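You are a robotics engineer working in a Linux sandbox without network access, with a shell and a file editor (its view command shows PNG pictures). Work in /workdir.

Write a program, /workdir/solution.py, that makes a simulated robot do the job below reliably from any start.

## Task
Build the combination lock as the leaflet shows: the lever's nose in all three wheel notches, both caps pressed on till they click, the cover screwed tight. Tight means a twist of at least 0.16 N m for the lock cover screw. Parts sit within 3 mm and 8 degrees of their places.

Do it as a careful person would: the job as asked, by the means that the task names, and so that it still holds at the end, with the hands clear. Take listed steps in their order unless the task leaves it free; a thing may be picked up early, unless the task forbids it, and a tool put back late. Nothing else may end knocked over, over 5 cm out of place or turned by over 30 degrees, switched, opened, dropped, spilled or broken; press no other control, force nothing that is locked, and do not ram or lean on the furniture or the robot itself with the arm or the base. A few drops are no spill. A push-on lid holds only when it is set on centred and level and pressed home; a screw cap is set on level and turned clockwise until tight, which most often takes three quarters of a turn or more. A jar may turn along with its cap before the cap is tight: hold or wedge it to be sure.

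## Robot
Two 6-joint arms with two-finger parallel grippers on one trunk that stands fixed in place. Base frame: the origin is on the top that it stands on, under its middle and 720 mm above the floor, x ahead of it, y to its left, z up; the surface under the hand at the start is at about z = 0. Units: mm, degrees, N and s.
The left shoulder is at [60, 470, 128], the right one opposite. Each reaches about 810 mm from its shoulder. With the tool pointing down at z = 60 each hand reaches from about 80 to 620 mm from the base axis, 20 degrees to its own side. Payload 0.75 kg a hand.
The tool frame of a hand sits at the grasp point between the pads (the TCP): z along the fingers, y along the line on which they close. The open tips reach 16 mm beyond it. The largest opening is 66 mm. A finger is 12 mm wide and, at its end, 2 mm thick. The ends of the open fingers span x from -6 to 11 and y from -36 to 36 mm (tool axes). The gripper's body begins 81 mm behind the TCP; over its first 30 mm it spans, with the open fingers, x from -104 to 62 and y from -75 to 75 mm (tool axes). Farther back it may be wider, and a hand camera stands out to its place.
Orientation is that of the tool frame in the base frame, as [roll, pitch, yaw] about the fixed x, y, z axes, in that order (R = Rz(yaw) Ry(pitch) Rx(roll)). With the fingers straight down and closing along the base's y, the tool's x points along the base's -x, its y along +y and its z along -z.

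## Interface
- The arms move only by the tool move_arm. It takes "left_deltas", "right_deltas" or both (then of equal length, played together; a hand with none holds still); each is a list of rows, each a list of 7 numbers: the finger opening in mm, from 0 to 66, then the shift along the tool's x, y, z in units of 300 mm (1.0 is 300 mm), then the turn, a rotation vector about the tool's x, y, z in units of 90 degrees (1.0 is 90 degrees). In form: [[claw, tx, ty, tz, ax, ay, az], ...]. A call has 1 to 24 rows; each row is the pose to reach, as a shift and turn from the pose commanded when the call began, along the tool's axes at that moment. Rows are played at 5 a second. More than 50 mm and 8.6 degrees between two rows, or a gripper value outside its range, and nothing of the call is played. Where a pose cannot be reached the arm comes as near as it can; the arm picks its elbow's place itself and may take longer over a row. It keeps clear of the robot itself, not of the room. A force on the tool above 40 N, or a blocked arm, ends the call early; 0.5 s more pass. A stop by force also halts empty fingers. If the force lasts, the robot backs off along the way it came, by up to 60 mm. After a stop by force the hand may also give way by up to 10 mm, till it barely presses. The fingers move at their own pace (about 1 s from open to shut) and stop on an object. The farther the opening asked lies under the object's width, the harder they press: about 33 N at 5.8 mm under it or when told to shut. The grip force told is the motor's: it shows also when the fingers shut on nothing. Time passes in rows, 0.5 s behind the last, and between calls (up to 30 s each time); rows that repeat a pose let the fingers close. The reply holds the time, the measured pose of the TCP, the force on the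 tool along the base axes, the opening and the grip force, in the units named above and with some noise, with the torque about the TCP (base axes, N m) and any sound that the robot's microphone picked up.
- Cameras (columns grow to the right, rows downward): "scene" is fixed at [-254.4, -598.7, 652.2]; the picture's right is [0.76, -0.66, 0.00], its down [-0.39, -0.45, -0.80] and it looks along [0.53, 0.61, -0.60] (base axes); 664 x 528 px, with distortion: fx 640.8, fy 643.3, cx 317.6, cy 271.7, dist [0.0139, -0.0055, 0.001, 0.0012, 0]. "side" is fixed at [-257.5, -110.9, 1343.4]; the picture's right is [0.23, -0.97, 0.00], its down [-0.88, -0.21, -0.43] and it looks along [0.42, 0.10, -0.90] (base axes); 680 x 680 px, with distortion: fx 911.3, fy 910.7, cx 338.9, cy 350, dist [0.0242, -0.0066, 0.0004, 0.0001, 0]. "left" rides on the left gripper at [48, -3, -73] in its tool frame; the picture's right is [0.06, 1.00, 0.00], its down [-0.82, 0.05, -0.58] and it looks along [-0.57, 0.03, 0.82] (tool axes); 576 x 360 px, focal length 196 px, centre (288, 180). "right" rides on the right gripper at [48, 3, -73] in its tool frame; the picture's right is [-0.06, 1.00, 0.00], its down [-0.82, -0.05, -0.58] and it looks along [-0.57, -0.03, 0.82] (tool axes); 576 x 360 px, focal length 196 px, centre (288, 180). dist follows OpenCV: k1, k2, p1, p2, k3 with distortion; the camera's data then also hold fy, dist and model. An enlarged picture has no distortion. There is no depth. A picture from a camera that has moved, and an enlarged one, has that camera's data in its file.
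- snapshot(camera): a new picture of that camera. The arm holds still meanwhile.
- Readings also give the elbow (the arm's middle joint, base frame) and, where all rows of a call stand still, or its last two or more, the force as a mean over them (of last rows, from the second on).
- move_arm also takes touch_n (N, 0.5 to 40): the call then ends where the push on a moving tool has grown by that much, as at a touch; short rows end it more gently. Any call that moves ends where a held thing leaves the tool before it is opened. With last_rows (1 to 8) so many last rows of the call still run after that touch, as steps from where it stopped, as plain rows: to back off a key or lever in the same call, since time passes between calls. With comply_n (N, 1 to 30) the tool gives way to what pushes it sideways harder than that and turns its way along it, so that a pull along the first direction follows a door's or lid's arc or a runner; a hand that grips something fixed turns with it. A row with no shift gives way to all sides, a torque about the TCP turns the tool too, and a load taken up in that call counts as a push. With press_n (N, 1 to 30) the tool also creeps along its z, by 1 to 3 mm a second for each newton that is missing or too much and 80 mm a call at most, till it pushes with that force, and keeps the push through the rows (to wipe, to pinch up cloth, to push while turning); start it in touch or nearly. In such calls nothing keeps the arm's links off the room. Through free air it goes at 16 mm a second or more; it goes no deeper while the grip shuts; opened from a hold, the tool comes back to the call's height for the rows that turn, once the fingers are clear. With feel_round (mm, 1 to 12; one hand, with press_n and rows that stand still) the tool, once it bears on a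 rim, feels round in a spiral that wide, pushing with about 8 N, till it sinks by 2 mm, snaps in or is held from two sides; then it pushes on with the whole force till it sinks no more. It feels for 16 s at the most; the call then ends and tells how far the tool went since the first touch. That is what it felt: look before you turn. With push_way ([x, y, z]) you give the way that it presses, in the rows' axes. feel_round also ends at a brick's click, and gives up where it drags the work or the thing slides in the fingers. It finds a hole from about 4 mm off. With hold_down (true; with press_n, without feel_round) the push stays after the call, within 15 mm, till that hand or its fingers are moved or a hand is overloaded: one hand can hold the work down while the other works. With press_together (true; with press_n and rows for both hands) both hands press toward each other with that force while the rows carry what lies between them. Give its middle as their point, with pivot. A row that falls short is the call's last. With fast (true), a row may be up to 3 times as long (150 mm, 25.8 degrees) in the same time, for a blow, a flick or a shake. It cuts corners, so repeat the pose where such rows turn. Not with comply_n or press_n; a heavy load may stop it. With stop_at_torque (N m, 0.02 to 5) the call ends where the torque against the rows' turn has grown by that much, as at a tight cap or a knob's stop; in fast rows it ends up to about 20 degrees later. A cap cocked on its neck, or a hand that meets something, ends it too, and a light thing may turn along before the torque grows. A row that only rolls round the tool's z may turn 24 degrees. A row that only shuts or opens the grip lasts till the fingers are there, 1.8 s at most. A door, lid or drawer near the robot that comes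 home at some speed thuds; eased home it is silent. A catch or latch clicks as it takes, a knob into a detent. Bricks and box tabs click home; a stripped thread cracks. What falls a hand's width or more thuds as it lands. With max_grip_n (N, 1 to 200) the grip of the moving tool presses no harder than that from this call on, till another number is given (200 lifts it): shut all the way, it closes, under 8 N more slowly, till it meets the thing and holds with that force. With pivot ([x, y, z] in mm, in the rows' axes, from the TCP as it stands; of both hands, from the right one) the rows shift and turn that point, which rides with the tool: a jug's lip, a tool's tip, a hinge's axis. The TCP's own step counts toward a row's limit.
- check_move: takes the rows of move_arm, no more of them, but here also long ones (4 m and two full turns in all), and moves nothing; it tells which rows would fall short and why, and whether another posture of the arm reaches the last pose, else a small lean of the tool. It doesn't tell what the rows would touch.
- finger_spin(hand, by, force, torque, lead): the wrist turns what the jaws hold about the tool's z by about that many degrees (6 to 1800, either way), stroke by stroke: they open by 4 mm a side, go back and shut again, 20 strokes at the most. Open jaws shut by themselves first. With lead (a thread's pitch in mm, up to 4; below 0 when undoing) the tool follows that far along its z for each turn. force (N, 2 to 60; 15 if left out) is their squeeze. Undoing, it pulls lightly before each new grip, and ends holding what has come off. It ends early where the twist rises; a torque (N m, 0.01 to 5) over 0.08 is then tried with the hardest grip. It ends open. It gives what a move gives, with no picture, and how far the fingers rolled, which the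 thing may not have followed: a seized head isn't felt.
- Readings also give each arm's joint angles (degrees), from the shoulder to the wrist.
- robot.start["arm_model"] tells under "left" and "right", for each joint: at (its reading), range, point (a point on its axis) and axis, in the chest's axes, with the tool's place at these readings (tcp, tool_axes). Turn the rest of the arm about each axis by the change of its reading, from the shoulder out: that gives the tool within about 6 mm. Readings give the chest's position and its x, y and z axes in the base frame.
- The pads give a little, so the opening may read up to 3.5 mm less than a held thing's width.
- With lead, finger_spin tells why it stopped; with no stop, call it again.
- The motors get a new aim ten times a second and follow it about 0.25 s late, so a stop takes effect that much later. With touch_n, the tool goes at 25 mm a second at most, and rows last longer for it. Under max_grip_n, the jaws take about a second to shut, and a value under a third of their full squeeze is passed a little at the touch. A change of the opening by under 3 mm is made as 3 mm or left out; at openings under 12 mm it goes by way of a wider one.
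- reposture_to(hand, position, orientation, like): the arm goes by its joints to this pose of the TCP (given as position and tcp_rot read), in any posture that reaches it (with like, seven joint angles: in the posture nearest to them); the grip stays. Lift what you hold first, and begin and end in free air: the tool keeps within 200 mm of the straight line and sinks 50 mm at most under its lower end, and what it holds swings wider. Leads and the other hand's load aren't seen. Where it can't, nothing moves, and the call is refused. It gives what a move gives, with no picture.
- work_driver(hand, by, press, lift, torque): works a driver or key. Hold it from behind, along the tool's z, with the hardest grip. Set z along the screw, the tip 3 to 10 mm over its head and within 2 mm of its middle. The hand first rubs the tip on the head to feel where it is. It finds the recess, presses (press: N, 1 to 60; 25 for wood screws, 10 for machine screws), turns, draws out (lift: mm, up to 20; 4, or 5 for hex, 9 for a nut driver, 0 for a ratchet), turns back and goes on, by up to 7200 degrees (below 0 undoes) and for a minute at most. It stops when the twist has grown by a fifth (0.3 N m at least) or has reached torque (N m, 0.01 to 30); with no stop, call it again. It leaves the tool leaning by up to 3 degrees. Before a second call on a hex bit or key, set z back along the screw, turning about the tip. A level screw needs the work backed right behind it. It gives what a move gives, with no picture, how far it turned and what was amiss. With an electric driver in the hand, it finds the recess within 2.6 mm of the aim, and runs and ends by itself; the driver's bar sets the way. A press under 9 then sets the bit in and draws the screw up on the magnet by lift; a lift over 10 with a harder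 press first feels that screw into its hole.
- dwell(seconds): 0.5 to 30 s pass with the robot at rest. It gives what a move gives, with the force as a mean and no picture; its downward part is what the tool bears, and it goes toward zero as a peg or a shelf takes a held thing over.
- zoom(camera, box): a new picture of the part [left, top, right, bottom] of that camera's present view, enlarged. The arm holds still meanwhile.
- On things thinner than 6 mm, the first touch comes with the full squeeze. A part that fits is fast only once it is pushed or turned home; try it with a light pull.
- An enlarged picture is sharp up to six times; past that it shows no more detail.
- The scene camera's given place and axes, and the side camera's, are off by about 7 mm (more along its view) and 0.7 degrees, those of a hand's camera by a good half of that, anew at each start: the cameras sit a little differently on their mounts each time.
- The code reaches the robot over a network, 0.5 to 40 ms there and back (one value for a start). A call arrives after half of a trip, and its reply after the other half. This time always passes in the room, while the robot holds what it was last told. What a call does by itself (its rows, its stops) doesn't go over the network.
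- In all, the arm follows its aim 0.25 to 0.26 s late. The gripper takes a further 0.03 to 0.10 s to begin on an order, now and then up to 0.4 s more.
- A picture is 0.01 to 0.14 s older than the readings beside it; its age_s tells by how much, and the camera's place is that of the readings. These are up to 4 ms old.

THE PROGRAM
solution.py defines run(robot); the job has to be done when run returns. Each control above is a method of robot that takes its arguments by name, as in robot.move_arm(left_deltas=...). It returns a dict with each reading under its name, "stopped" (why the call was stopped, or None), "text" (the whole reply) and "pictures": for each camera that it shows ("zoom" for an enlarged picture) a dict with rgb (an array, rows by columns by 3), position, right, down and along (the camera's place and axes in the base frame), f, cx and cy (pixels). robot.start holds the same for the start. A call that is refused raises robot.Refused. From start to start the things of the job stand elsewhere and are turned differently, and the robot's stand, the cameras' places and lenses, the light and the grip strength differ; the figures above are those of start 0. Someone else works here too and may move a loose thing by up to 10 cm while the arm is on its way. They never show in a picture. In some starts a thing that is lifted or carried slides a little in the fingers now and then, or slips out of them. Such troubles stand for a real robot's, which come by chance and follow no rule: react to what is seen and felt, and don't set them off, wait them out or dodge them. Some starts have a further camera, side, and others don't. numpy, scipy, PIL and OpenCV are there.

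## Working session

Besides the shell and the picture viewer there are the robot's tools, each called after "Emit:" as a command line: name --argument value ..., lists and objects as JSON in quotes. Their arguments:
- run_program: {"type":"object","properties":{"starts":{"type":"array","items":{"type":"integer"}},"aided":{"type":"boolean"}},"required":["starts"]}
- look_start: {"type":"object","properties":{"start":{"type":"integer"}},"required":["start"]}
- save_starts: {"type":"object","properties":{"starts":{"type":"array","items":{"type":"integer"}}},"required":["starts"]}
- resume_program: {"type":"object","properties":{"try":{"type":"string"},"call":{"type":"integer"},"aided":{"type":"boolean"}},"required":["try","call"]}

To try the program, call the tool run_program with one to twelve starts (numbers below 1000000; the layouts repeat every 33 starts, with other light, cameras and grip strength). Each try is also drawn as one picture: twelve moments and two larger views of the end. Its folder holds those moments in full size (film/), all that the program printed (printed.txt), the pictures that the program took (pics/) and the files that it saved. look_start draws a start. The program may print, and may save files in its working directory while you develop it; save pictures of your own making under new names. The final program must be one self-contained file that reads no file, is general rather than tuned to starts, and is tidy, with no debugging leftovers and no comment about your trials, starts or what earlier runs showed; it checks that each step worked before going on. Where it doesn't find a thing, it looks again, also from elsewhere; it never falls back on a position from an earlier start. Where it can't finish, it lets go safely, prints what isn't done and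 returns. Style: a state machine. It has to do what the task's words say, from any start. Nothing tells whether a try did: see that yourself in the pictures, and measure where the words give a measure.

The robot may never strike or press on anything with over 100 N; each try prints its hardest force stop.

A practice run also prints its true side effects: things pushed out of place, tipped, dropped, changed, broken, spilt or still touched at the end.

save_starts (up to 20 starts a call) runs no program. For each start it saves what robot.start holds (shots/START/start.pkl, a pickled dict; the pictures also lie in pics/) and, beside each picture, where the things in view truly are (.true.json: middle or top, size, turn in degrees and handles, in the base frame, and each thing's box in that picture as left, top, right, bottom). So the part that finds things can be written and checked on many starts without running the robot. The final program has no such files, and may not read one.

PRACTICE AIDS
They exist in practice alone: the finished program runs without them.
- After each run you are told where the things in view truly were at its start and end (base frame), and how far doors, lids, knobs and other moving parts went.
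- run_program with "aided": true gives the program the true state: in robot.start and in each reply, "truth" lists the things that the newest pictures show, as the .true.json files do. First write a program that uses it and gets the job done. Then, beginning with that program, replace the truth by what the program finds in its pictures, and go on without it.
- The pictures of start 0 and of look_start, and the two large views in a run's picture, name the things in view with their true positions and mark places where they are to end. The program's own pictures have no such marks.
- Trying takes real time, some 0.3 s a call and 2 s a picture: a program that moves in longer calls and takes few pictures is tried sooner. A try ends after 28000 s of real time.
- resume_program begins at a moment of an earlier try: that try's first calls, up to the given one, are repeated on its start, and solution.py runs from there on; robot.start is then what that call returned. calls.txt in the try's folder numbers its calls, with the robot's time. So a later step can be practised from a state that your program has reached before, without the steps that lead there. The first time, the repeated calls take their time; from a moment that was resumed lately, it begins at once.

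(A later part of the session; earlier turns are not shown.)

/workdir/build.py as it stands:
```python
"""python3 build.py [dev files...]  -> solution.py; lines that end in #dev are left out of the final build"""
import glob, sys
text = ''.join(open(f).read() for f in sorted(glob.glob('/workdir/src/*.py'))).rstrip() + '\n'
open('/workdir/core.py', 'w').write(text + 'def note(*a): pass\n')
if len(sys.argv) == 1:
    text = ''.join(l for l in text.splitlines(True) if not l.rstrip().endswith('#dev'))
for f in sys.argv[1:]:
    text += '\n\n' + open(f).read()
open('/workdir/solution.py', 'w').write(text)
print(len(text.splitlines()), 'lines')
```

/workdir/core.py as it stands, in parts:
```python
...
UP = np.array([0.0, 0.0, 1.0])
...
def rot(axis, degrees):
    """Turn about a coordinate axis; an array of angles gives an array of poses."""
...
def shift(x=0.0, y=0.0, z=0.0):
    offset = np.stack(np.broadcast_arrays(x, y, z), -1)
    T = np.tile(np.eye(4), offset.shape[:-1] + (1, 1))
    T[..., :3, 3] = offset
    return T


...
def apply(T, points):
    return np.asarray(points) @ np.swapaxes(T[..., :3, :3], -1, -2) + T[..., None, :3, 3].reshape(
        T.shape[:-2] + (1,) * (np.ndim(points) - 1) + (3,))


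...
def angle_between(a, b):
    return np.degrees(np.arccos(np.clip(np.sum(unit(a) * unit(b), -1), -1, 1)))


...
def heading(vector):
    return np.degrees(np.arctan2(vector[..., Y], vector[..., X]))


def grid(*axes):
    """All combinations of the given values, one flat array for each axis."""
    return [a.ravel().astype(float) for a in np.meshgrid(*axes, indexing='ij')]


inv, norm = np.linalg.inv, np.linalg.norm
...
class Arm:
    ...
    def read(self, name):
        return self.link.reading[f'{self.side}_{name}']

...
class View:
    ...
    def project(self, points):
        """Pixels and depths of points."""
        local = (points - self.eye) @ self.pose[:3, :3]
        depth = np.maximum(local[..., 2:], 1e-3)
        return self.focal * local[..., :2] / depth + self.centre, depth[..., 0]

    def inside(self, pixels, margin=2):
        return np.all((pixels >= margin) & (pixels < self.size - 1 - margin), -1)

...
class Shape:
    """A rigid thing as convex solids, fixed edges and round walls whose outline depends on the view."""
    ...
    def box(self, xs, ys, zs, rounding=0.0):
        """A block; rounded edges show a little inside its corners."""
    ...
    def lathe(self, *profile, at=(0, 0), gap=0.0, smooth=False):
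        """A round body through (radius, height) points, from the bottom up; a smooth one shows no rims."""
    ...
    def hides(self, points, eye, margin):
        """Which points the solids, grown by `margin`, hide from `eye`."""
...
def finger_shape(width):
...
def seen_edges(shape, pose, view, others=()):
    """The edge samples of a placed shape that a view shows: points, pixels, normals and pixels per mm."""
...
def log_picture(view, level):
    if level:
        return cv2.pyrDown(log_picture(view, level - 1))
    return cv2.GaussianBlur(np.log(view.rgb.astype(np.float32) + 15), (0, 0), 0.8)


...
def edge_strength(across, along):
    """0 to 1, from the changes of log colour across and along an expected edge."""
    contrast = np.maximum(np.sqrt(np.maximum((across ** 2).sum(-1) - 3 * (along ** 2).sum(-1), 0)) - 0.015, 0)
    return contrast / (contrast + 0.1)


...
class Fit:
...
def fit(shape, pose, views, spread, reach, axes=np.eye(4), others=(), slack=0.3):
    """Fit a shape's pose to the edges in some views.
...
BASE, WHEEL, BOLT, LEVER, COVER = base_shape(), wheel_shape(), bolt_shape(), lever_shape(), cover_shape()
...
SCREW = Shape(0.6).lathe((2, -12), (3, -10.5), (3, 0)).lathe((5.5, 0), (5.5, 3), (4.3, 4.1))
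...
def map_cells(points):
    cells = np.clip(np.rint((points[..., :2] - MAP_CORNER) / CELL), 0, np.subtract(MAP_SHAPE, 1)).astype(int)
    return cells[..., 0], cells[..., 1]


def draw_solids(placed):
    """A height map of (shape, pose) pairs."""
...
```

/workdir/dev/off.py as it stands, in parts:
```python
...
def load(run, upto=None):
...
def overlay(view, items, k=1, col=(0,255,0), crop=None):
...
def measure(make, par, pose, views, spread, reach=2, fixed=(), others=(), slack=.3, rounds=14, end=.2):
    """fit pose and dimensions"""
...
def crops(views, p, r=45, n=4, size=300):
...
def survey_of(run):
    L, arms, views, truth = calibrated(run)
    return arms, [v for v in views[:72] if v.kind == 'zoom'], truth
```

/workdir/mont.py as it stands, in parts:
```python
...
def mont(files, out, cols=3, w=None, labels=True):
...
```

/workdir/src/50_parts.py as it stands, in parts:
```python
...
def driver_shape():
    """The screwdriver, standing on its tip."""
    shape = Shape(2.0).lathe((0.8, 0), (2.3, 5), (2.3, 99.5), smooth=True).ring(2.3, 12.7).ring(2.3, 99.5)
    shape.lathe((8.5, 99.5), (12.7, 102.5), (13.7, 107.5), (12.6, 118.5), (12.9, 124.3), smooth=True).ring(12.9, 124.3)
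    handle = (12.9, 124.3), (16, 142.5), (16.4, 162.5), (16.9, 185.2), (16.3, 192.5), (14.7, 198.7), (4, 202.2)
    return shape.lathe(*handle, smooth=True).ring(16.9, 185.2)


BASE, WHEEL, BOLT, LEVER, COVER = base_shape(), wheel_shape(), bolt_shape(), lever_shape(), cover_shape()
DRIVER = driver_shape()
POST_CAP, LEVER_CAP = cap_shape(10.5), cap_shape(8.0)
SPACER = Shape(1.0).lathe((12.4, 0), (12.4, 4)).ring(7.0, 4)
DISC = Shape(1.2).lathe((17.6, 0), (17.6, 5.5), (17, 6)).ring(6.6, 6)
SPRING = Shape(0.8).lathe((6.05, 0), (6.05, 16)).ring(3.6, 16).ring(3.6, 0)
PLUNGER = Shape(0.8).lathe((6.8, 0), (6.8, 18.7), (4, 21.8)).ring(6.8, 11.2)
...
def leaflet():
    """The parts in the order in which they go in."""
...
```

View /workdir/pics/m1.png

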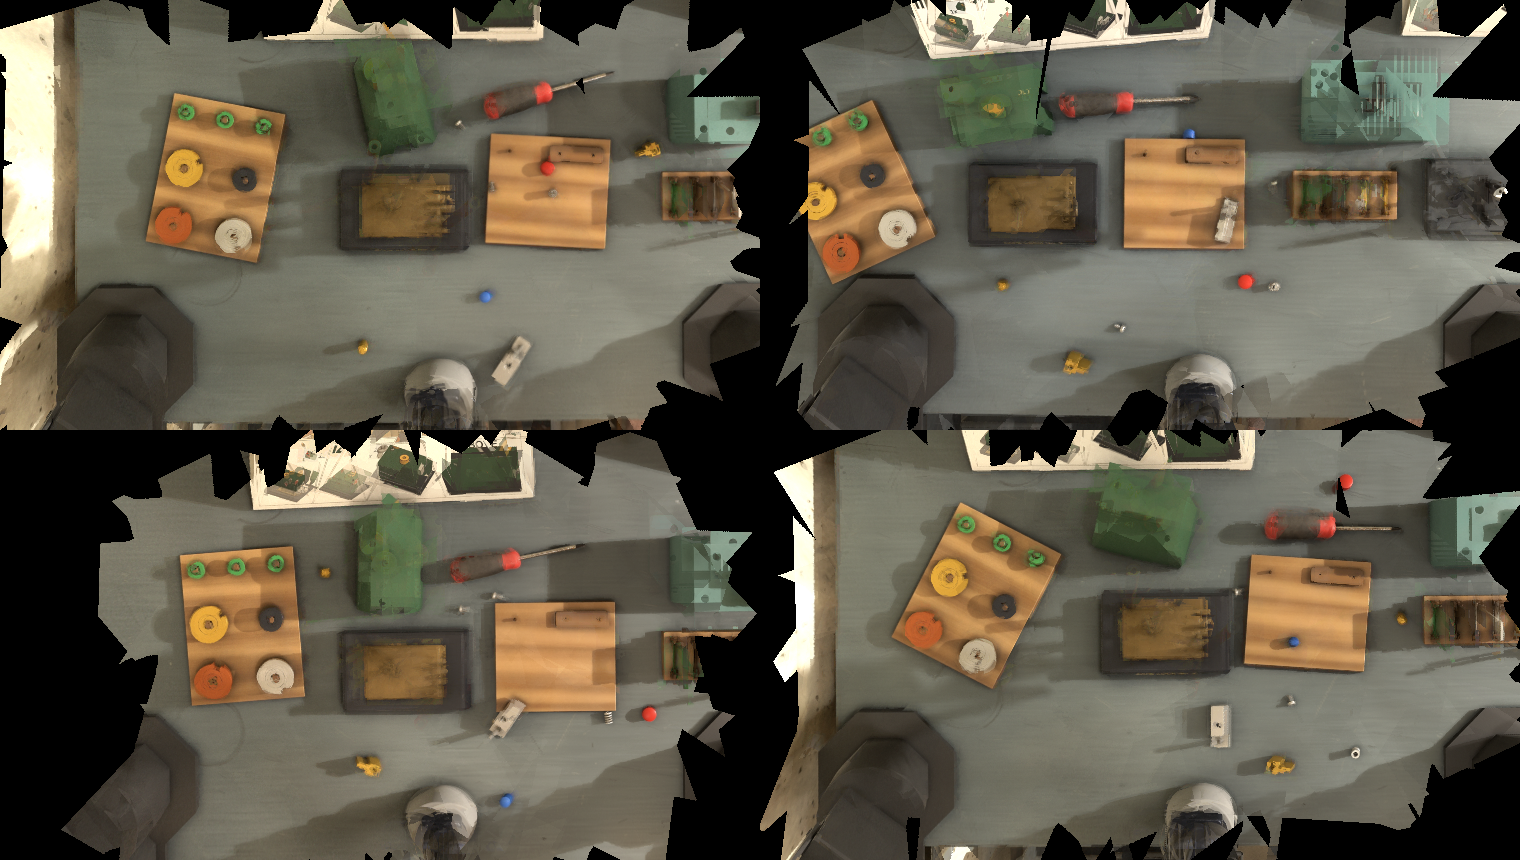

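```bash
cd /workdir
cat > /tmp/b1.py <<'EOF'
from dev.off import *
arms,views,truth=survey_of('026_start2')
ims=crops(views,(290,-165,10),r=130,n=3,size=500)+crops(views,(340,330,10),r=160,n=3,size=500)
mont(ims,'pics/m1.png',3)
import time
for sh,T in ((SCREW,shift(405,-34,4)@rot(Y,76)),(BASE,shift(270,70,0)),(BOLT,shift(60,-100,0)),(WHEEL,shift(344,376,18))):
    v=max(views,key=lambda v:len(seen_edges(sh,T,v)[0])); t=time.time()
    for _ in range(50): n=len(seen_edges(sh,T,v)[0])
    print(n,(time.time()-t)/50*1e3)
EOF
python3 build.py >/dev/null; ./py /tmp/b1.py
```

```text
208 0.4613018035888672
1029 2.161579132080078
315 0.5383443832397461
176 0.34019947052001953
```

View /workdir/pics/m1.png

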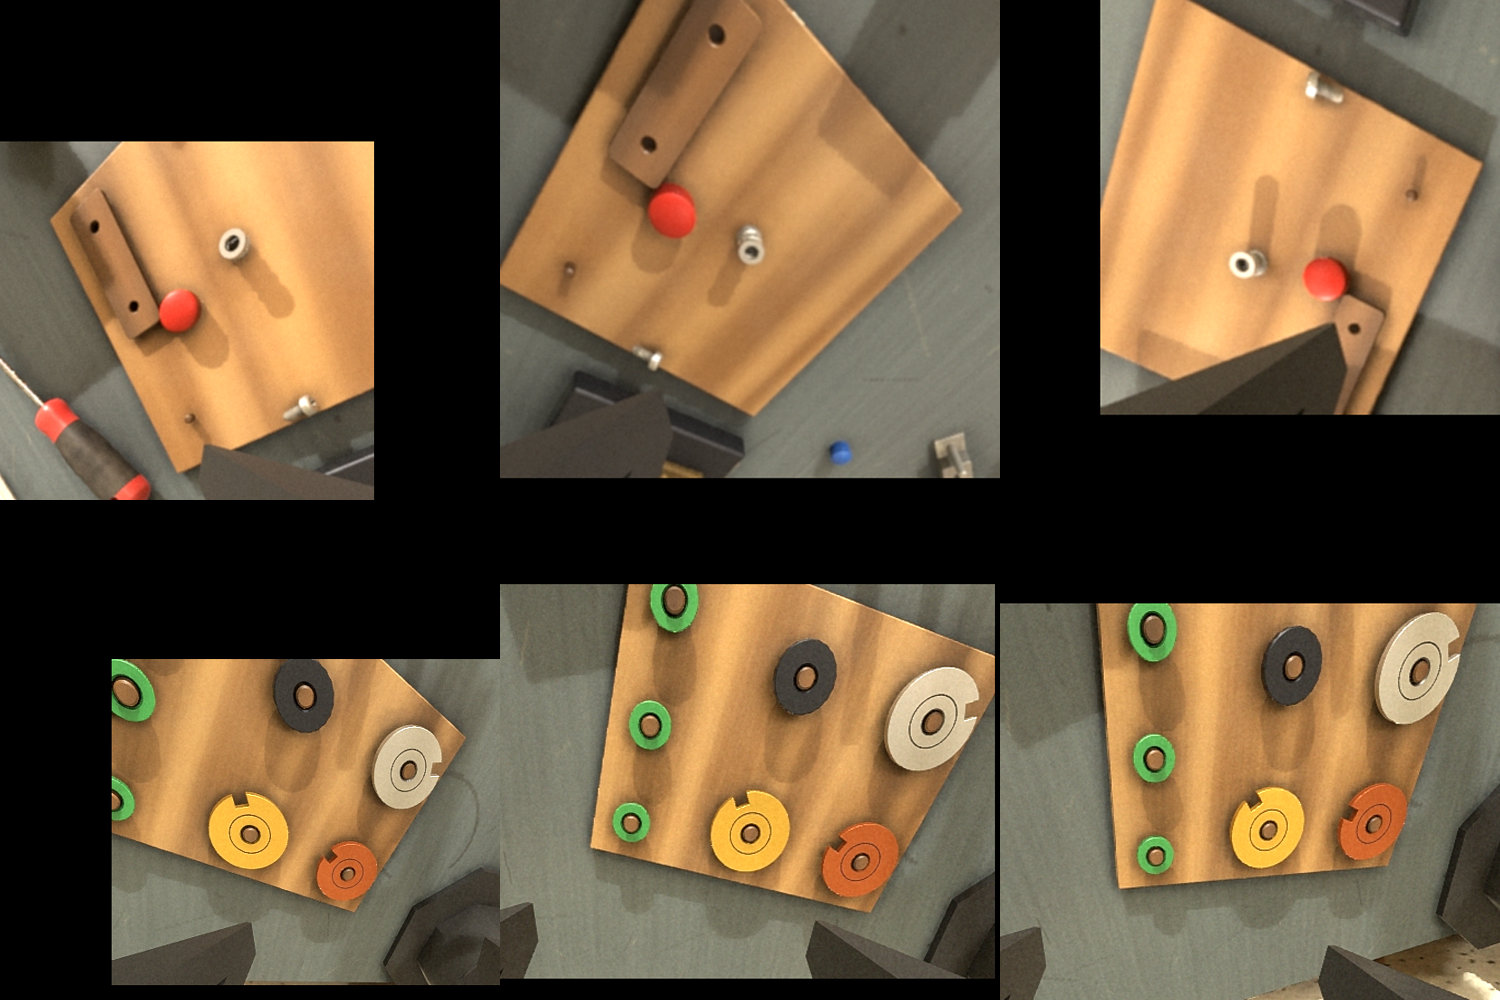

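```bash
cd /workdir && cat > /tmp/b2.py <<'EOF'
from dev.off import *
def board(a,b,h,x0,x1,y0,y1,t,px,py,pt):
    return Shape(4.).box((-a,a),(-b,b),(0,h)).box((x0,x1),(y0,y1),(h,t),1).lathe((2.5,h),(2.5,pt),at=(px,py))
def tray(a,b,h): return Shape(5.).box((-a,a),(-b,b),(0,h))
ims=[]
for run,B,Tr in (('026_start2',(295.5,-163.5,-3),(317,333,-11)),('026_start21',(310,-118,-3),(337,383,-26)),('026_start16',(295,22,0),(305,535,24))):
    arms,views,truth=survey_of(run)
    sh,T=measure(board,dict(a=82,b=90,h=10,x0=45,x1=71,y0=-84,y1=-4,t=16,px=58,py=60,pt=22),shift(*B[:2])@rot(Z,B[2]),views,[10,10,.01,.01,.01,4],8,rounds=18)
    v=sorted(views,key=lambda v:-len(seen_edges(sh,T,v)[0]))[:2]; ims+=[overlay(u,[(sh,T)],k=2,crop=400) for u in v]
    sh,T=measure(tray,dict(a=113,b=84,h=10),shift(*Tr[:2])@rot(Z,Tr[2]),views,[10,10,.01,.01,.01,4],10,rounds=18)
    v=sorted(views,key=lambda v:-len(seen_edges(sh,T,v)[0]))[:2]; ims+=[overlay(u,[(sh,T)],k=2,crop=400) for u in v]
    for k,t in truth.items():
        if t['foot_top_z'][0]==18: print('  ',k,apply(inv(T),t['centre']))
mont(ims,'pics/m1.png',4)
EOF
./py /tmp/b2.py
```

```text
a=81.86(0.03) b=89.96(0.04) h=9.16(0.08) x0=44.77(0.06) x1=71.78(0.07) y0=-89.13(0.10) y1=0.40(0.09) t=15.07(0.15) px=57.21(0.09) py=60.01(0.09) pt=17.11(0.21) score 0.59
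  pose [ 297.49 -162.75    0.      0.01   -0.01   -2.98] drift 0.15471343886219222
a=113.55(0.06) b=85.00(0.05) h=8.73(0.12) score 0.73
  pose [317.52 336.4    0.    -0.     0.   -10.96] drift 0.1446817749204569
   brass lock wheel [18.47 43.91 21.  ]
   wheel spacer0 [98.56 56.36 20.  ]
   steel lock wheel [-66.03 -45.78  20.99]
   wheel spacer1 [98.59 -1.69 20.  ]
   copper lock wheel [-66.25  44.83  21.  ]
   wheel spacer2 [ 98.63 -59.74  20.  ]
   drive disc [ 18.5  -45.71  21.  ]
a=83.32(0.06) b=93.40(0.21) h=8.46(0.16) x0=44.56(0.08) x1=69.29(0.09) y0=-76.99(0.30) y1=-4.27(0.50) t=15.46(0.20) px=61.87(0.26) py=59.89(0.27) pt=21.92(0.33) score 0.19
  pose [ 311.19 -122.39   -0.      0.     -0.     -2.16] drift 0.17220401233354918
a=108.45(0.10) b=84.08(0.11) h=4.58(0.23) score 0.16
  pose [348.68 377.71  -0.     0.    -0.   -27.17] drift 0.18889298233403656
   brass lock wheel [18.5 -0.3 21. ]
   wheel spacer0 [98.42 12.63 20.  ]
   steel lock wheel [-66.87 -90.2   21.  ]
   wheel spacer1 [ 98.14 -45.96  20.  ]
   copper lock wheel [-66.04   0.15  21.  ]
   wheel spacer2 [  98.3  -103.21   20.  ]
   drive disc [ 18.56 -90.19  21.  ]
a=82.10(0.04) b=90.16(0.04) h=9.07(0.09) x0=45.12(0.06) x1=70.03(0.07) y0=-90.63(0.11) y1=0.32(0.10) t=14.97(0.13) px=57.31(0.09) py=60.26(0.09) pt=16.95(0.20) score 0.61
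  pose [294.03  22.52   0.     0.     0.    -0.55] drift 0.16688513065884683
a=113.64(0.09) b=85.31(0.06) h=8.55(0.11) score 0.72
  pose [295.82 521.57   0.    -0.     0.    24.89] drift 0.07523383377293826
   brass lock wheel [ 4.77 47.87 21.  ]
   wheel spacer0 [84.91 61.4  20.  ]
   steel lock wheel [-78.94 -42.27  21.  ]
   wheel spacer1 [85.7   3.71 20.  ]
   copper lock wheel [-80.23  47.62  21.  ]
   wheel spacer2 [ 86.49 -53.99  20.  ]
   drive disc [  6.06 -42.02  21.  ]
```

View /workdir/pics/m1.png

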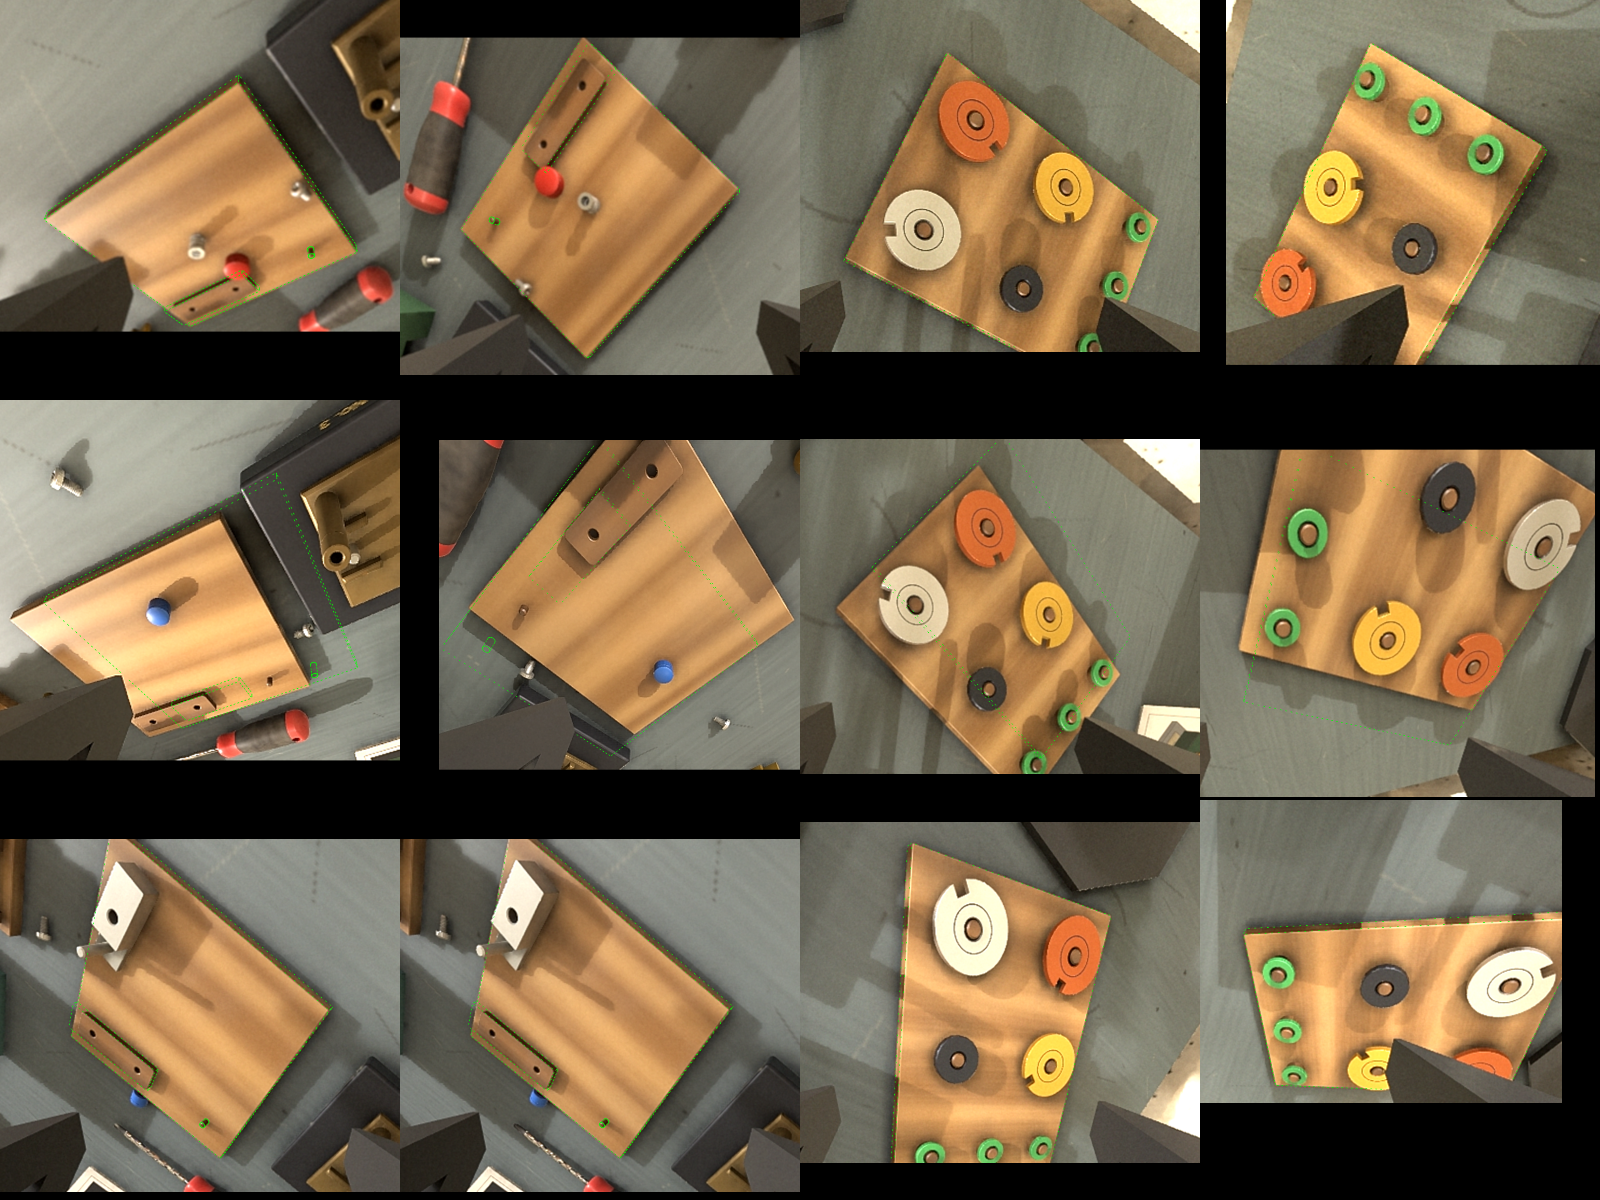

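```bash
cd /workdir && python3 - <<'EOF'
import re
s=open('src/50_parts.py').read()
s=s.replace("DRIVER = driver_shape()\n","""DRIVER = driver_shape()
TRAY = Shape(6.0).box((-113.6, 113.6), (-85, 85), (0, 9.6))
BOARD = Shape(5.0).box((-82, 82), (-90, 90), (0, 9.8)).box((45, 71), (-90, 0), (9.8, 16), 1)
BOARD.lathe((2.5, 9.8), (2.5, 18), at=(57.3, 60))
""")
open('src/50_parts.py','w').write(s)
s=open('src/70_bench.py').read()
s+='''@lru_cache(maxsize=48)
def edge_maps(view, level):
    """The strength of edges in a picture, 0 to 255, for eight directions of their normal."""
    right, down = (cv2.Sobel(log_picture(view, level), -1, *order, scale=0.25) for order in ((1, 0), (0, 1)))
    turns = rot(Z, 22.5 * np.arange(8))[:, :2, X].tolist()
    return np.array([255 * edge_strength(cos * right + sin * down, cos * down - sin * right)
                     for cos, sin in turns], np.uint8)


def best_views(views, point, others, count):
    """The nearest views that show a point."""
    def shows(view):
        blockers = [*others, (finger_shape(round(view.gap, 1)), view.tool)]
        return view.inside(view.project(point)[0], 6) and not any(
            shape.hides(apply(inv(pose), [point]), apply(inv(pose), view.eye), 0)[0] for shape, pose in blockers)
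    return sorted(filter(shows, views), key=lambda view: norm(view.eye - point) / view.focal)[:count]


def search(kind, spot, views, grounds, others, steps=5):
    """The pose near a spot in which a thing's edges match the views best."""
    shape = kind.shape
    step = max(1.3, shape.radius / 14)
    span = step * np.arange(-steps, steps + 1)
    offsets = np.transpose(grid(span, span, np.subtract(grounds, np.mean(grounds))))
    centre = np.r_[spot, np.mean(grounds)]
    trials = []
    for rest in kind.rests:
        upright = kind.round and abs(rest[Z, Z]) > 0.999
        for turn in [0] if upright else np.arange(0, 360, min(15, 100 * step / shape.radius)):
            pose = shift(*centre) @ rot(Z, turn) @ rest
            middle, total, count = apply(pose, shape.middle), np.zeros(len(offsets)), 1
            for view in views:
                _, pixels, normals, scale = seen_edges(shape, pose, view, others)
                if len(pixels) > 6:
                    level = int(np.clip(np.log2(step * scale.mean()), 0, 4))
                    maps, few = edge_maps(view, level), slice(None, None, len(pixels) // 60 + 1)
                    moved = pixels[few, None] + view.project(middle + offsets)[0] - view.project(middle)[0]
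                    column, row = np.clip(np.rint(moved / 2 ** level).astype(int), 0, np.subtract(maps.shape[:0:-1], 1)).T
                    total += maps[np.rint(heading(normals[few]) / 22.5).astype(int) % 8, row, column].sum(1) / 255
                    count += len(moved)
            trials.append(Fit(shift(*offsets[total.argmax()]) @ pose, total.max() / (count + 20), count))
    return sorted(trials, key=lambda trial: -trial.score)


'''
open('src/70_bench.py','w').write(s)
EOF
python3 build.py; cat > dev/ref.py <<'EOF'
"""reference poses: truth-seeded search -> /tmp/ref_<run>.pkl"""
from dev.off import *
from dev.prep import NAMES
for run in RUNS[int(sys.argv[1])::2]:
    arms,views,truth=survey_of(run); out={}; t0=time.time()
    for p in leaflet():
        t=truth.get(NAMES[p.name])
        if t is None: print(run,'no truth',p.name); continue
        c=np.array(t['centre']); vs=best_views(views,c+(0,0,3),[],8)
        g=t['foot_top_z'][0]; g=18 if g>=17 else 10 if g>5 else 0
        tr=search(p.kind,c[:2],vs,(g-.5,),[],steps=6)
        fs=[fit(p.shape,f.pose,vs,(2,2,.7,.3,.3,8),1.5) for f in tr[:3]]
        f=max(fs,key=lambda f:f.score); out[p.name]=(f.pose,f.score,tr[0].score,len(vs),t)
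    pickle.dump(out,open(f'/tmp/ref_{run}.pkl','wb'))
    print(run,round(time.time()-t0,1),' '.join(f'{k.split()[0][:3]}{k[-1]} {v[1]:.2f}/{v[2]:.2f}/{v[3]}' for k,v in out.items()),flush=True)
EOF
./py dev/ref.py 0 > /tmp/o0 & ./py dev/ref.py 1 > /tmp/o1; wait; cat /tmp/o0 /tmp/o1
```

```text
1333 lines
026_start2 10.1 bral 0.71/0.69/8 spa1 0.69/0.48/5 stel 0.72/0.70/8 spa2 0.73/0.52/5 copl 0.59/0.58/8 spa3 0.75/0.52/5 dric 0.62/0.57/7 posp 0.56/0.58/8 bolt 0.47/0.57/5 levr 0.46/0.55/5 levp 0.59/0.60/7 sprg 0.53/0.56/8 plur 0.61/0.51/5 covr 0.60/0.53/7 scr1 0.37/0.37/8 scr2 0.35/0.36/8
026_start5 9.5 bral 0.67/0.69/8 spa1 0.73/0.76/8 stel 0.67/0.64/6 spa2 0.74/0.74/7 copl 0.62/0.62/8 spa3 0.74/0.69/4 dric 0.64/0.69/8 posp 0.59/0.64/8 bolt 0.50/0.57/6 levr 0.58/0.62/8 levp 0.53/0.54/8 sprg 0.56/0.55/6 plur 0.53/0.50/8 covr 0.60/0.56/5 scr1 0.33/0.38/7 scr2 0.28/0.32/7
026_start10 9.3 bral 0.70/0.71/7 spa1 0.71/0.69/5 stel 0.71/0.72/7 spa2 0.76/0.71/5 copl 0.61/0.58/8 spa3 0.68/0.65/3 dric 0.61/0.66/5 posp 0.70/0.69/8 bolt 0.58/0.59/7 levr 0.63/0.64/8 levp 0.64/0.59/6 sprg 0.74/0.69/8 plur 0.62/0.60/7 covr 0.62/0.49/5 scr1 0.36/0.33/7 scr2 0.38/0.36/8
026_start14 9.3 bral 0.66/0.68/7 spa1 0.70/0.74/8 stel 0.70/0.68/8 spa2 0.71/0.73/8 copl 0.57/0.58/7 spa3 0.72/0.75/6 dric 0.58/0.67/8 posp 0.64/0.63/5 bolt 0.55/0.55/5 levr 0.50/0.55/8 levp 0.60/0.56/6 sprg 0.57/0.58/8 plur 0.55/0.54/6 covr 0.62/0.55/5 scr1 0.40/0.37/6 scr2 0.34/0.33/7
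026_start16 8.0 bral 0.68/0.59/3 spa1 0.61/0.52/2 stel 0.69/0.68/8 spa2 0.63/0.64/4 copl 0.58/0.56/6 spa3 0.69/0.67/4 dric 0.62/0.66/5 posp 0.69/0.70/7 bolt 0.52/0.51/8 levr 0.58/0.55/3 levp 0.41/0.47/8 sprg 0.66/0.64/7 plur 0.60/0.58/7 covr 0.61/0.53/6 scr1 0.42/0.43/5 scr2 0.34/0.37/8
026_start18 8.9 bral 0.63/0.61/6 spa1 0.66/0.68/6 stel 0.65/0.64/6 spa2 0.70/0.70/4 copl 0.55/0.57/8 spa3 0.65/0.62/3 dric 0.56/0.64/5 posp 0.64/0.59/6 bolt 0.59/0.55/7 levr 0.61/0.64/8 levp 0.59/0.58/7 sprg 0.73/0.72/8 plur 0.64/0.63/8 covr 0.61/0.56/7 scr1 0.44/0.38/8 scr2 0.46/0.45/6
008_start0 9.1 bral 0.61/0.59/3 spa1 0.65/0.62/3 stel 0.69/0.68/6 spa2 0.71/0.66/3 copl 0.53/0.56/5 spa3 0.69/0.65/3 dric 0.58/0.65/4 posp 0.68/0.71/8 bolt 0.66/0.58/4 levr 0.54/0.60/8 levp 0.65/0.66/8 sprg 0.72/0.66/7 plur 0.62/0.62/7 covr 0.56/0.56/5 scr1 0.44/0.39/8 scr2 0.35/0.36/7
008_start3 8.9 bral 0.69/0.67/6 spa1 0.68/0.62/4 stel 0.71/0.73/8 spa2 0.70/0.71/6 copl 0.56/0.59/6 spa3 0.77/0.68/3 dric 0.55/0.64/7 posp 0.68/0.69/6 bolt 0.55/0.54/4 levr 0.59/0.61/6 levp 0.67/0.67/7 sprg 0.46/0.39/8 plur 0.62/0.54/6 covr 0.54/0.49/5 scr1 0.43/0.41/8 scr2 0.39/0.37/5
008_start8 10.9 bral 0.67/0.66/6 spa1 0.70/0.70/5 stel 0.72/0.72/8 spa2 0.76/0.75/6 copl 0.58/0.58/6 spa3 0.79/0.72/5 dric 0.58/0.68/7 posp 0.71/0.70/5 bolt 0.23/0.40/7 levr 0.59/0.61/6 levp 0.62/0.59/8 sprg 0.43/0.42/6 plur 0.60/0.56/6 covr 0.58/0.54/7 scr1 0.35/0.36/8 scr2 0.37/0.39/8
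008_start11 10.9 bral 0.68/0.66/7 spa1 0.68/0.64/5 stel 0.70/0.65/6 spa2 0.72/0.66/7 copl 0.52/0.54/7 spa3 0.74/0.75/6 dric 0.62/0.68/8 posp 0.68/0.67/7 bolt 0.57/0.56/8 levr 0.57/0.61/8 levp 0.62/0.63/7 sprg 0.67/0.66/7 plur 0.61/0.56/7 covr 0.60/0.53/5 scr1 0.41/0.36/8 scr2 0.43/0.40/4
008_start19 11.4 bral 0.64/0.63/4 spa1 0.67/0.68/6 stel 0.70/0.70/8 spa2 0.71/0.73/7 copl 0.57/0.57/6 spa3 0.74/0.75/8 dric 0.57/0.67/8 posp 0.61/0.58/8 bolt 0.50/0.59/5 levr 0.46/0.54/6 levp 0.60/0.57/6 sprg 0.53/0.55/7 plur 0.48/0.50/7 covr 0.54/0.50/7 scr1 0.46/0.50/8 scr2 0.33/0.34/4
008_start22 8.3 bral 0.66/0.63/4 spa1 0.68/0.69/5 stel 0.72/0.75/8 spa2 0.72/0.73/6 copl 0.58/0.58/6 spa3 0.74/0.75/7 dric 0.59/0.66/8 posp 0.70/0.70/5 bolt 0.25/0.42/6 levr 0.25/0.34/6 levp 0.49/0.44/8 sprg 0.68/0.60/7 plur 0.58/0.58/8 covr 0.62/0.56/5 scr1 0.37/0.38/7 scr2 0.39/0.34/8
026_start4 9.9 bral 0.66/0.59/8 spa1 0.24/0.29/4 stel 0.68/0.66/5 spa2 0.70/0.40/5 copl 0.56/0.52/8 spa3 0.71/0.52/3 dric 0.59/0.50/4 posp 0.65/0.54/7 bolt 0.53/0.56/6 levr 0.54/0.62/6 levp 0.62/0.60/8 sprg 0.70/0.66/6 plur 0.55/0.52/8 covr 0.59/0.49/5 scr1 0.45/0.37/8 scr2 0.42/0.37/8
026_start6 8.6 bral 0.65/0.66/8 spa1 0.65/0.67/5 stel 0.66/0.73/7 spa2 0.73/0.70/5 copl 0.51/0.56/8 spa3 0.72/0.73/4 dric 0.56/0.67/6 posp 0.61/0.64/4 bolt 0.52/0.60/5 levr 0.48/0.58/8 levp 0.59/0.57/7 sprg 0.58/0.58/5 plur 0.58/0.57/5 covr 0.60/0.58/5 scr1 0.35/0.38/8 scr2 0.31/0.29/4
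026_start12 9.4 bral 0.70/0.70/8 spa1 0.70/0.73/8 stel 0.70/0.73/8 spa2 0.73/0.76/8 copl 0.64/0.62/8 spa3 0.76/0.74/6 dric 0.64/0.68/7 posp 0.67/0.68/7 bolt 0.63/0.61/6 levr 0.60/0.61/8 levp 0.66/0.69/8 sprg 0.65/0.60/3 plur 0.58/0.50/8 covr 0.60/0.56/5 scr1 0.45/0.39/7 scr2 0.50/0.45/4
026_start15 8.7 bral 0.69/0.67/8 spa1 0.70/0.68/6 stel 0.71/0.72/5 spa2 0.75/0.67/5 copl 0.61/0.59/7 spa3 0.76/0.63/2 dric 0.62/0.69/4 posp 0.66/0.71/8 bolt 0.57/0.54/5 levr 0.48/0.52/7 levp 0.64/0.61/6 sprg 0.63/0.65/8 plur 0.51/0.45/6 covr 0.62/0.60/6 scr1 0.41/0.38/8 scr2 0.35/0.34/6
026_start17 9.7 bral 0.66/0.65/8 spa1 0.72/0.74/8 stel 0.71/0.69/7 spa2 0.71/0.71/7 copl 0.58/0.60/7 spa3 0.75/0.73/5 dric 0.62/0.70/7 posp 0.67/0.65/8 bolt 0.56/0.61/8 levr 0.61/0.59/7 levp 0.65/0.62/5 sprg 0.57/0.51/7 plur 0.59/0.55/7 covr 0.64/0.58/7 scr1 0.43/0.38/8 scr2 0.41/0.37/8
026_start21 8.8 bral 0.67/0.68/8 spa1 0.69/0.69/5 stel 0.68/0.69/8 spa2 0.73/0.75/5 copl 0.57/0.59/8 spa3 0.68/0.67/5 dric 0.60/0.69/7 posp 0.70/0.69/3 bolt 0.59/0.64/7 levr 0.61/0.60/5 levp 0.68/0.62/6 sprg 0.80/0.72/4 plur 0.62/0.61/5 covr 0.61/0.62/7 scr1 0.44/0.38/8 scr2 0.44/0.46/8
008_start1 9.4 bral 0.66/0.65/4 spa1 0.71/0.72/5 stel 0.70/0.69/8 spa2 0.74/0.76/7 copl 0.59/0.59/7 spa3 0.77/0.76/6 dric 0.64/0.70/7 posp 0.48/0.55/8 bolt 0.56/0.55/6 levr 0.55/0.61/8 levp 0.67/0.67/8 sprg 0.61/0.64/7 plur 0.53/0.53/8 covr 0.58/0.52/4 scr1 0.41/0.36/8 scr2 0.39/0.37/8
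008_start7 8.8 bral 0.66/0.60/3 spa1 0.65/0.64/3 stel 0.69/0.68/6 spa2 0.69/0.67/4 copl 0.54/0.49/3 spa3 0.69/0.70/5 dric 0.60/0.65/6 posp 0.64/0.63/8 bolt 0.58/0.58/6 levr 0.58/0.64/8 levp 0.62/0.60/7 sprg 0.66/0.65/5 plur 0.55/0.58/8 covr 0.59/0.50/4 scr1 0.42/0.43/6 scr2 0.47/0.51/8
008_start9 9.8 bral 0.67/0.64/5 spa1 0.69/0.67/4 stel 0.71/0.71/6 spa2 0.75/0.70/5 copl 0.55/0.54/4 spa3 0.74/0.70/3 dric 0.62/0.73/7 posp 0.66/0.70/8 bolt 0.47/0.54/7 levr 0.48/0.58/7 levp 0.59/0.58/8 sprg 0.55/0.61/7 plur 0.55/0.54/8 covr 0.54/0.49/5 scr1 0.31/0.33/7 scr2 0.30/0.31/7
008_start13 11.5 bral 0.65/0.65/5 spa1 0.66/0.69/4 stel 0.72/0.70/8 spa2 0.70/0.73/6 copl 0.56/0.59/7 spa3 0.73/0.74/7 dric 0.58/0.66/7 posp 0.68/0.69/8 bolt 0.64/0.60/6 levr 0.59/0.61/6 levp 0.63/0.62/8 sprg 0.62/0.59/8 plur 0.56/0.51/8 covr 0.58/0.50/3 scr1 0.45/0.41/8 scr2 0.37/0.35/8
008_start20 9.0 bral 0.64/0.64/4 spa1 0.72/0.73/7 stel 0.69/0.72/7 spa2 0.74/0.75/6 copl 0.56/0.54/4 spa3 0.72/0.73/8 dric 0.60/0.65/7 posp 0.63/0.66/8 bolt 0.56/0.59/6 levr 0.56/0.60/8 levp 0.65/0.62/6 sprg 0.72/0.69/6 plur 0.64/0.65/6 covr 0.29/0.50/4 scr1 0.43/0.41/8 scr2 0.37/0.36/4
```

```bash
cd /workdir && cat > /tmp/b3.py <<'EOF'
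from dev.off import *
ims=[]
for run in ('026_start5','026_start6','008_start9','008_start19','026_start21'):
    arms,views,truth=survey_of(run); R=pickle.load(open(f'/tmp/ref_{run}.pkl','rb'))
    for k in ('screw 1','screw 2'):
        T=R[k][0]; vs=best_views(views,T[:3,3]+(0,0,3),[],4)
        print(run,k,R[k][4]['yaw'],R[k][4]['tilt'],heading(T[:3,2]),angle_between(T[:3,2],UP),apply(T,SCREW.corners)[:,2].min())
        for v in (vs*4)[:4]: ims.append(overlay(v,[(SCREW,T)],k=8,crop=190))
mont(ims,'pics/m1.png',8)
EOF
./py /tmp/b3.py
```

```text
026_start5 screw 1 136.0 76 -177.98406912379738 76.064479624598 -0.460040296927942
026_start5 screw 2 -125.0 76 7.504203452919289 76.07103973299365 0.4778290580224427
026_start6 screw 1 57.0 75 -123.39937593321432 75.92378032087423 9.91260290966294
026_start6 screw 2 -64.0 75 116.32418454125127 76.11334803633693 -1.0877249127682047
008_start9 screw 1 -122.0 75 55.60128400494687 76.05826748993492 -0.20367424870578166
008_start9 screw 2 -7.0 76 128.34118299208498 76.06331809469924 -0.38236023762520155
008_start19 screw 1 81.0 180 22.295328510066327 179.8748115285889 0.5628920753094331
008_start19 screw 2 59.0 75 -121.5458642685463 75.9794230698171 0.11066653612016886
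026_start21 screw 1 19.0 75 -160.98263153780027 76.00761739389678 -0.31569722747107054
026_start21 screw 2 148.0 76 101.70666388740264 76.06250958653095 -0.14032740320345738
```

View /workdir/pics/m1.png

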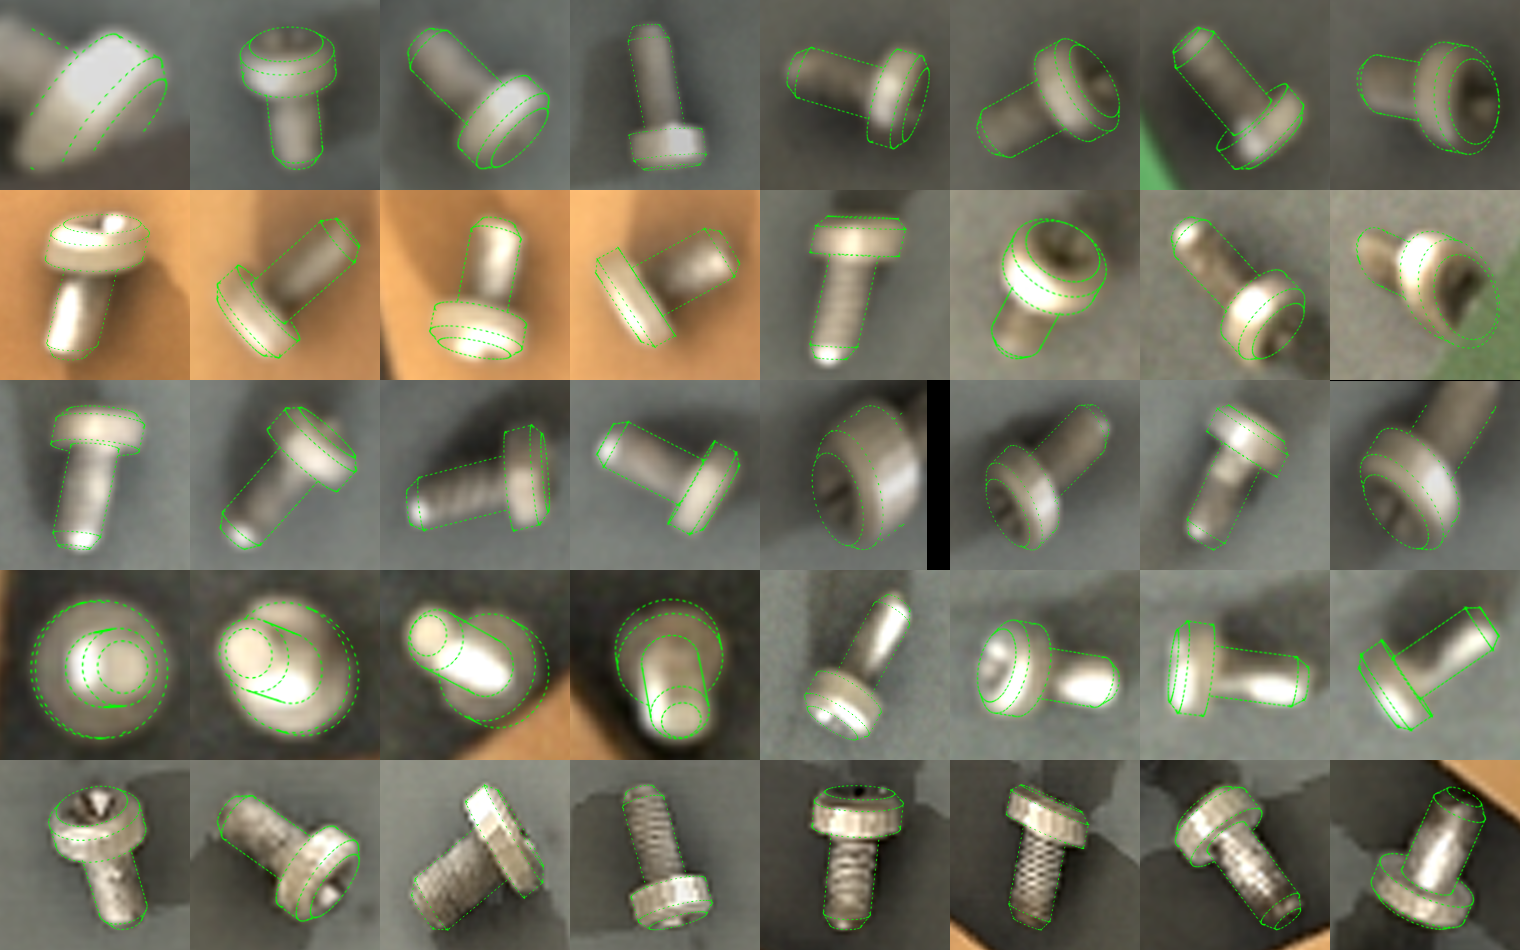

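```bash
cd /workdir && cat > /tmp/b4.py <<'EOF'
from dev.off import *
from collections import defaultdict
C=defaultdict(list)
def tint(m,tab):
    l=np.log((m+4)/(tab+4)); return np.stack([l[...,0]-l[...,1],l[...,2]-l[...,1],l[...,1]],-1)
tiles=defaultdict(list)
for run in RUNS:
    R=pickle.load(open(f'/tmp/ref_{run}.pkl','rb')); d=np.load(f'/tmp/mos_{run}.npz'); M={h:d[f'h{h}'].astype(np.float32) for h in (0,10,22,62)}
    tab=np.nanmedian(M[0][130:430,200:700].reshape(-1,3),0); C['table raw'].append(np.r_[np.log(tab[0]/tab[1]),np.log(tab[2]/tab[1]),np.log(tab[1])])
    for p in leaflet():
        T=R[p.name][0]; top=apply(T,p.shape.corners)[:,2].max(); h=min(M,key=lambda h:abs(h-top+3)) if p.kind is not bolt else 22
        mask=cv2.erode((draw_solids([(p.shape,T)])>0).astype('uint8'),np.ones((3,3)))>0
        c=np.nanmedian(tint(M[h][mask],tab),0); C[p.name.rstrip(' 123')].append(c)
        if p.kind in (screw,spring):
            i,j=map_cells(apply(T,p.shape.middle)); tiles[p.name].append(cv2.resize(np.clip(np.nan_to_num(M[10][i-12:i+13,j-12:j+13]*110/tab),0,255).astype('uint8')[...,::-1],(125,125),interpolation=cv2.INTER_NEAREST))
for k,v in C.items():
    v=np.array(v); print(f'{k:14s} med',np.nanmedian(v,0),'min',np.nanmin(v,0),'max',np.nanmax(v,0),'nan',np.isnan(v[:,0]).sum())
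z=np.zeros((125,125,3),'uint8')
mont(tiles['screw 1']+[z]+tiles['screw 2']+[z]+tiles['spring'],'pics/m1.png',12)
EOF
./py -W ignore /tmp/b4.py
```

```text
table raw      med [ 0.05 -0.22  4.5 ] min [-0.02 -0.29  4.29] max [ 0.1  -0.13  4.69] nan 0
brass wheel    med [ 0.25 -0.75  0.39] min [ 0.23 -0.79  0.21] max [ 0.27 -0.68  0.48] nan 0
spacer         med [-0.57 -0.44  0.22] min [-0.62 -0.52 -0.06] max [-0.38 -0.37  0.29] nan 1
steel wheel    med [0.05 0.03 0.5 ] min [ 0.02 -0.02  0.34] max [0.07 0.07 0.59] nan 0
copper wheel   med [ 0.64 -0.47 -0.2 ] min [ 0.61 -0.52 -0.32] max [ 0.66 -0.39 -0.11] nan 0
drive disc     med [ 0.02  0.12 -0.64] min [ 0.01  0.09 -0.84] max [ 0.06  0.18 -0.54] nan 0
post cap       med [ 1.12 -0.07 -0.5 ] min [ 1.03 -0.15 -0.81] max [ 1.21 -0.02 -0.19] nan 0
bolt           med [0.03 0.08 0.56] min [-0.03 -0.02  0.4 ] max [0.08 0.14 0.7 ] nan 0
lever          med [ 0.24 -0.68  0.44] min [ 0.16 -0.79 -0.04] max [ 0.29 -0.59  0.85] nan 0
lever cap      med [-0.4   0.64  0.05] min [-0.49  0.56 -0.29] max [-0.3   0.71  0.23] nan 0
spring         med [0.03 0.08 0.31] min [-0.04 -0.05 -0.1 ] max [0.06 0.14 0.48] nan 0
plunger        med [ 0.24 -0.64  0.34] min [ 0.18 -0.84  0.03] max [ 0.31 -0.49  0.57] nan 0
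cover          med [-0.25 -0.16 -0.04] min [-0.28 -0.2  -0.12] max [-0.22 -0.1   0.04] nan 0
screw          med [0.02 0.08 0.22] min [-0.06 -0.1  -0.2 ] max [0.16 0.16 0.48] nan 0
```

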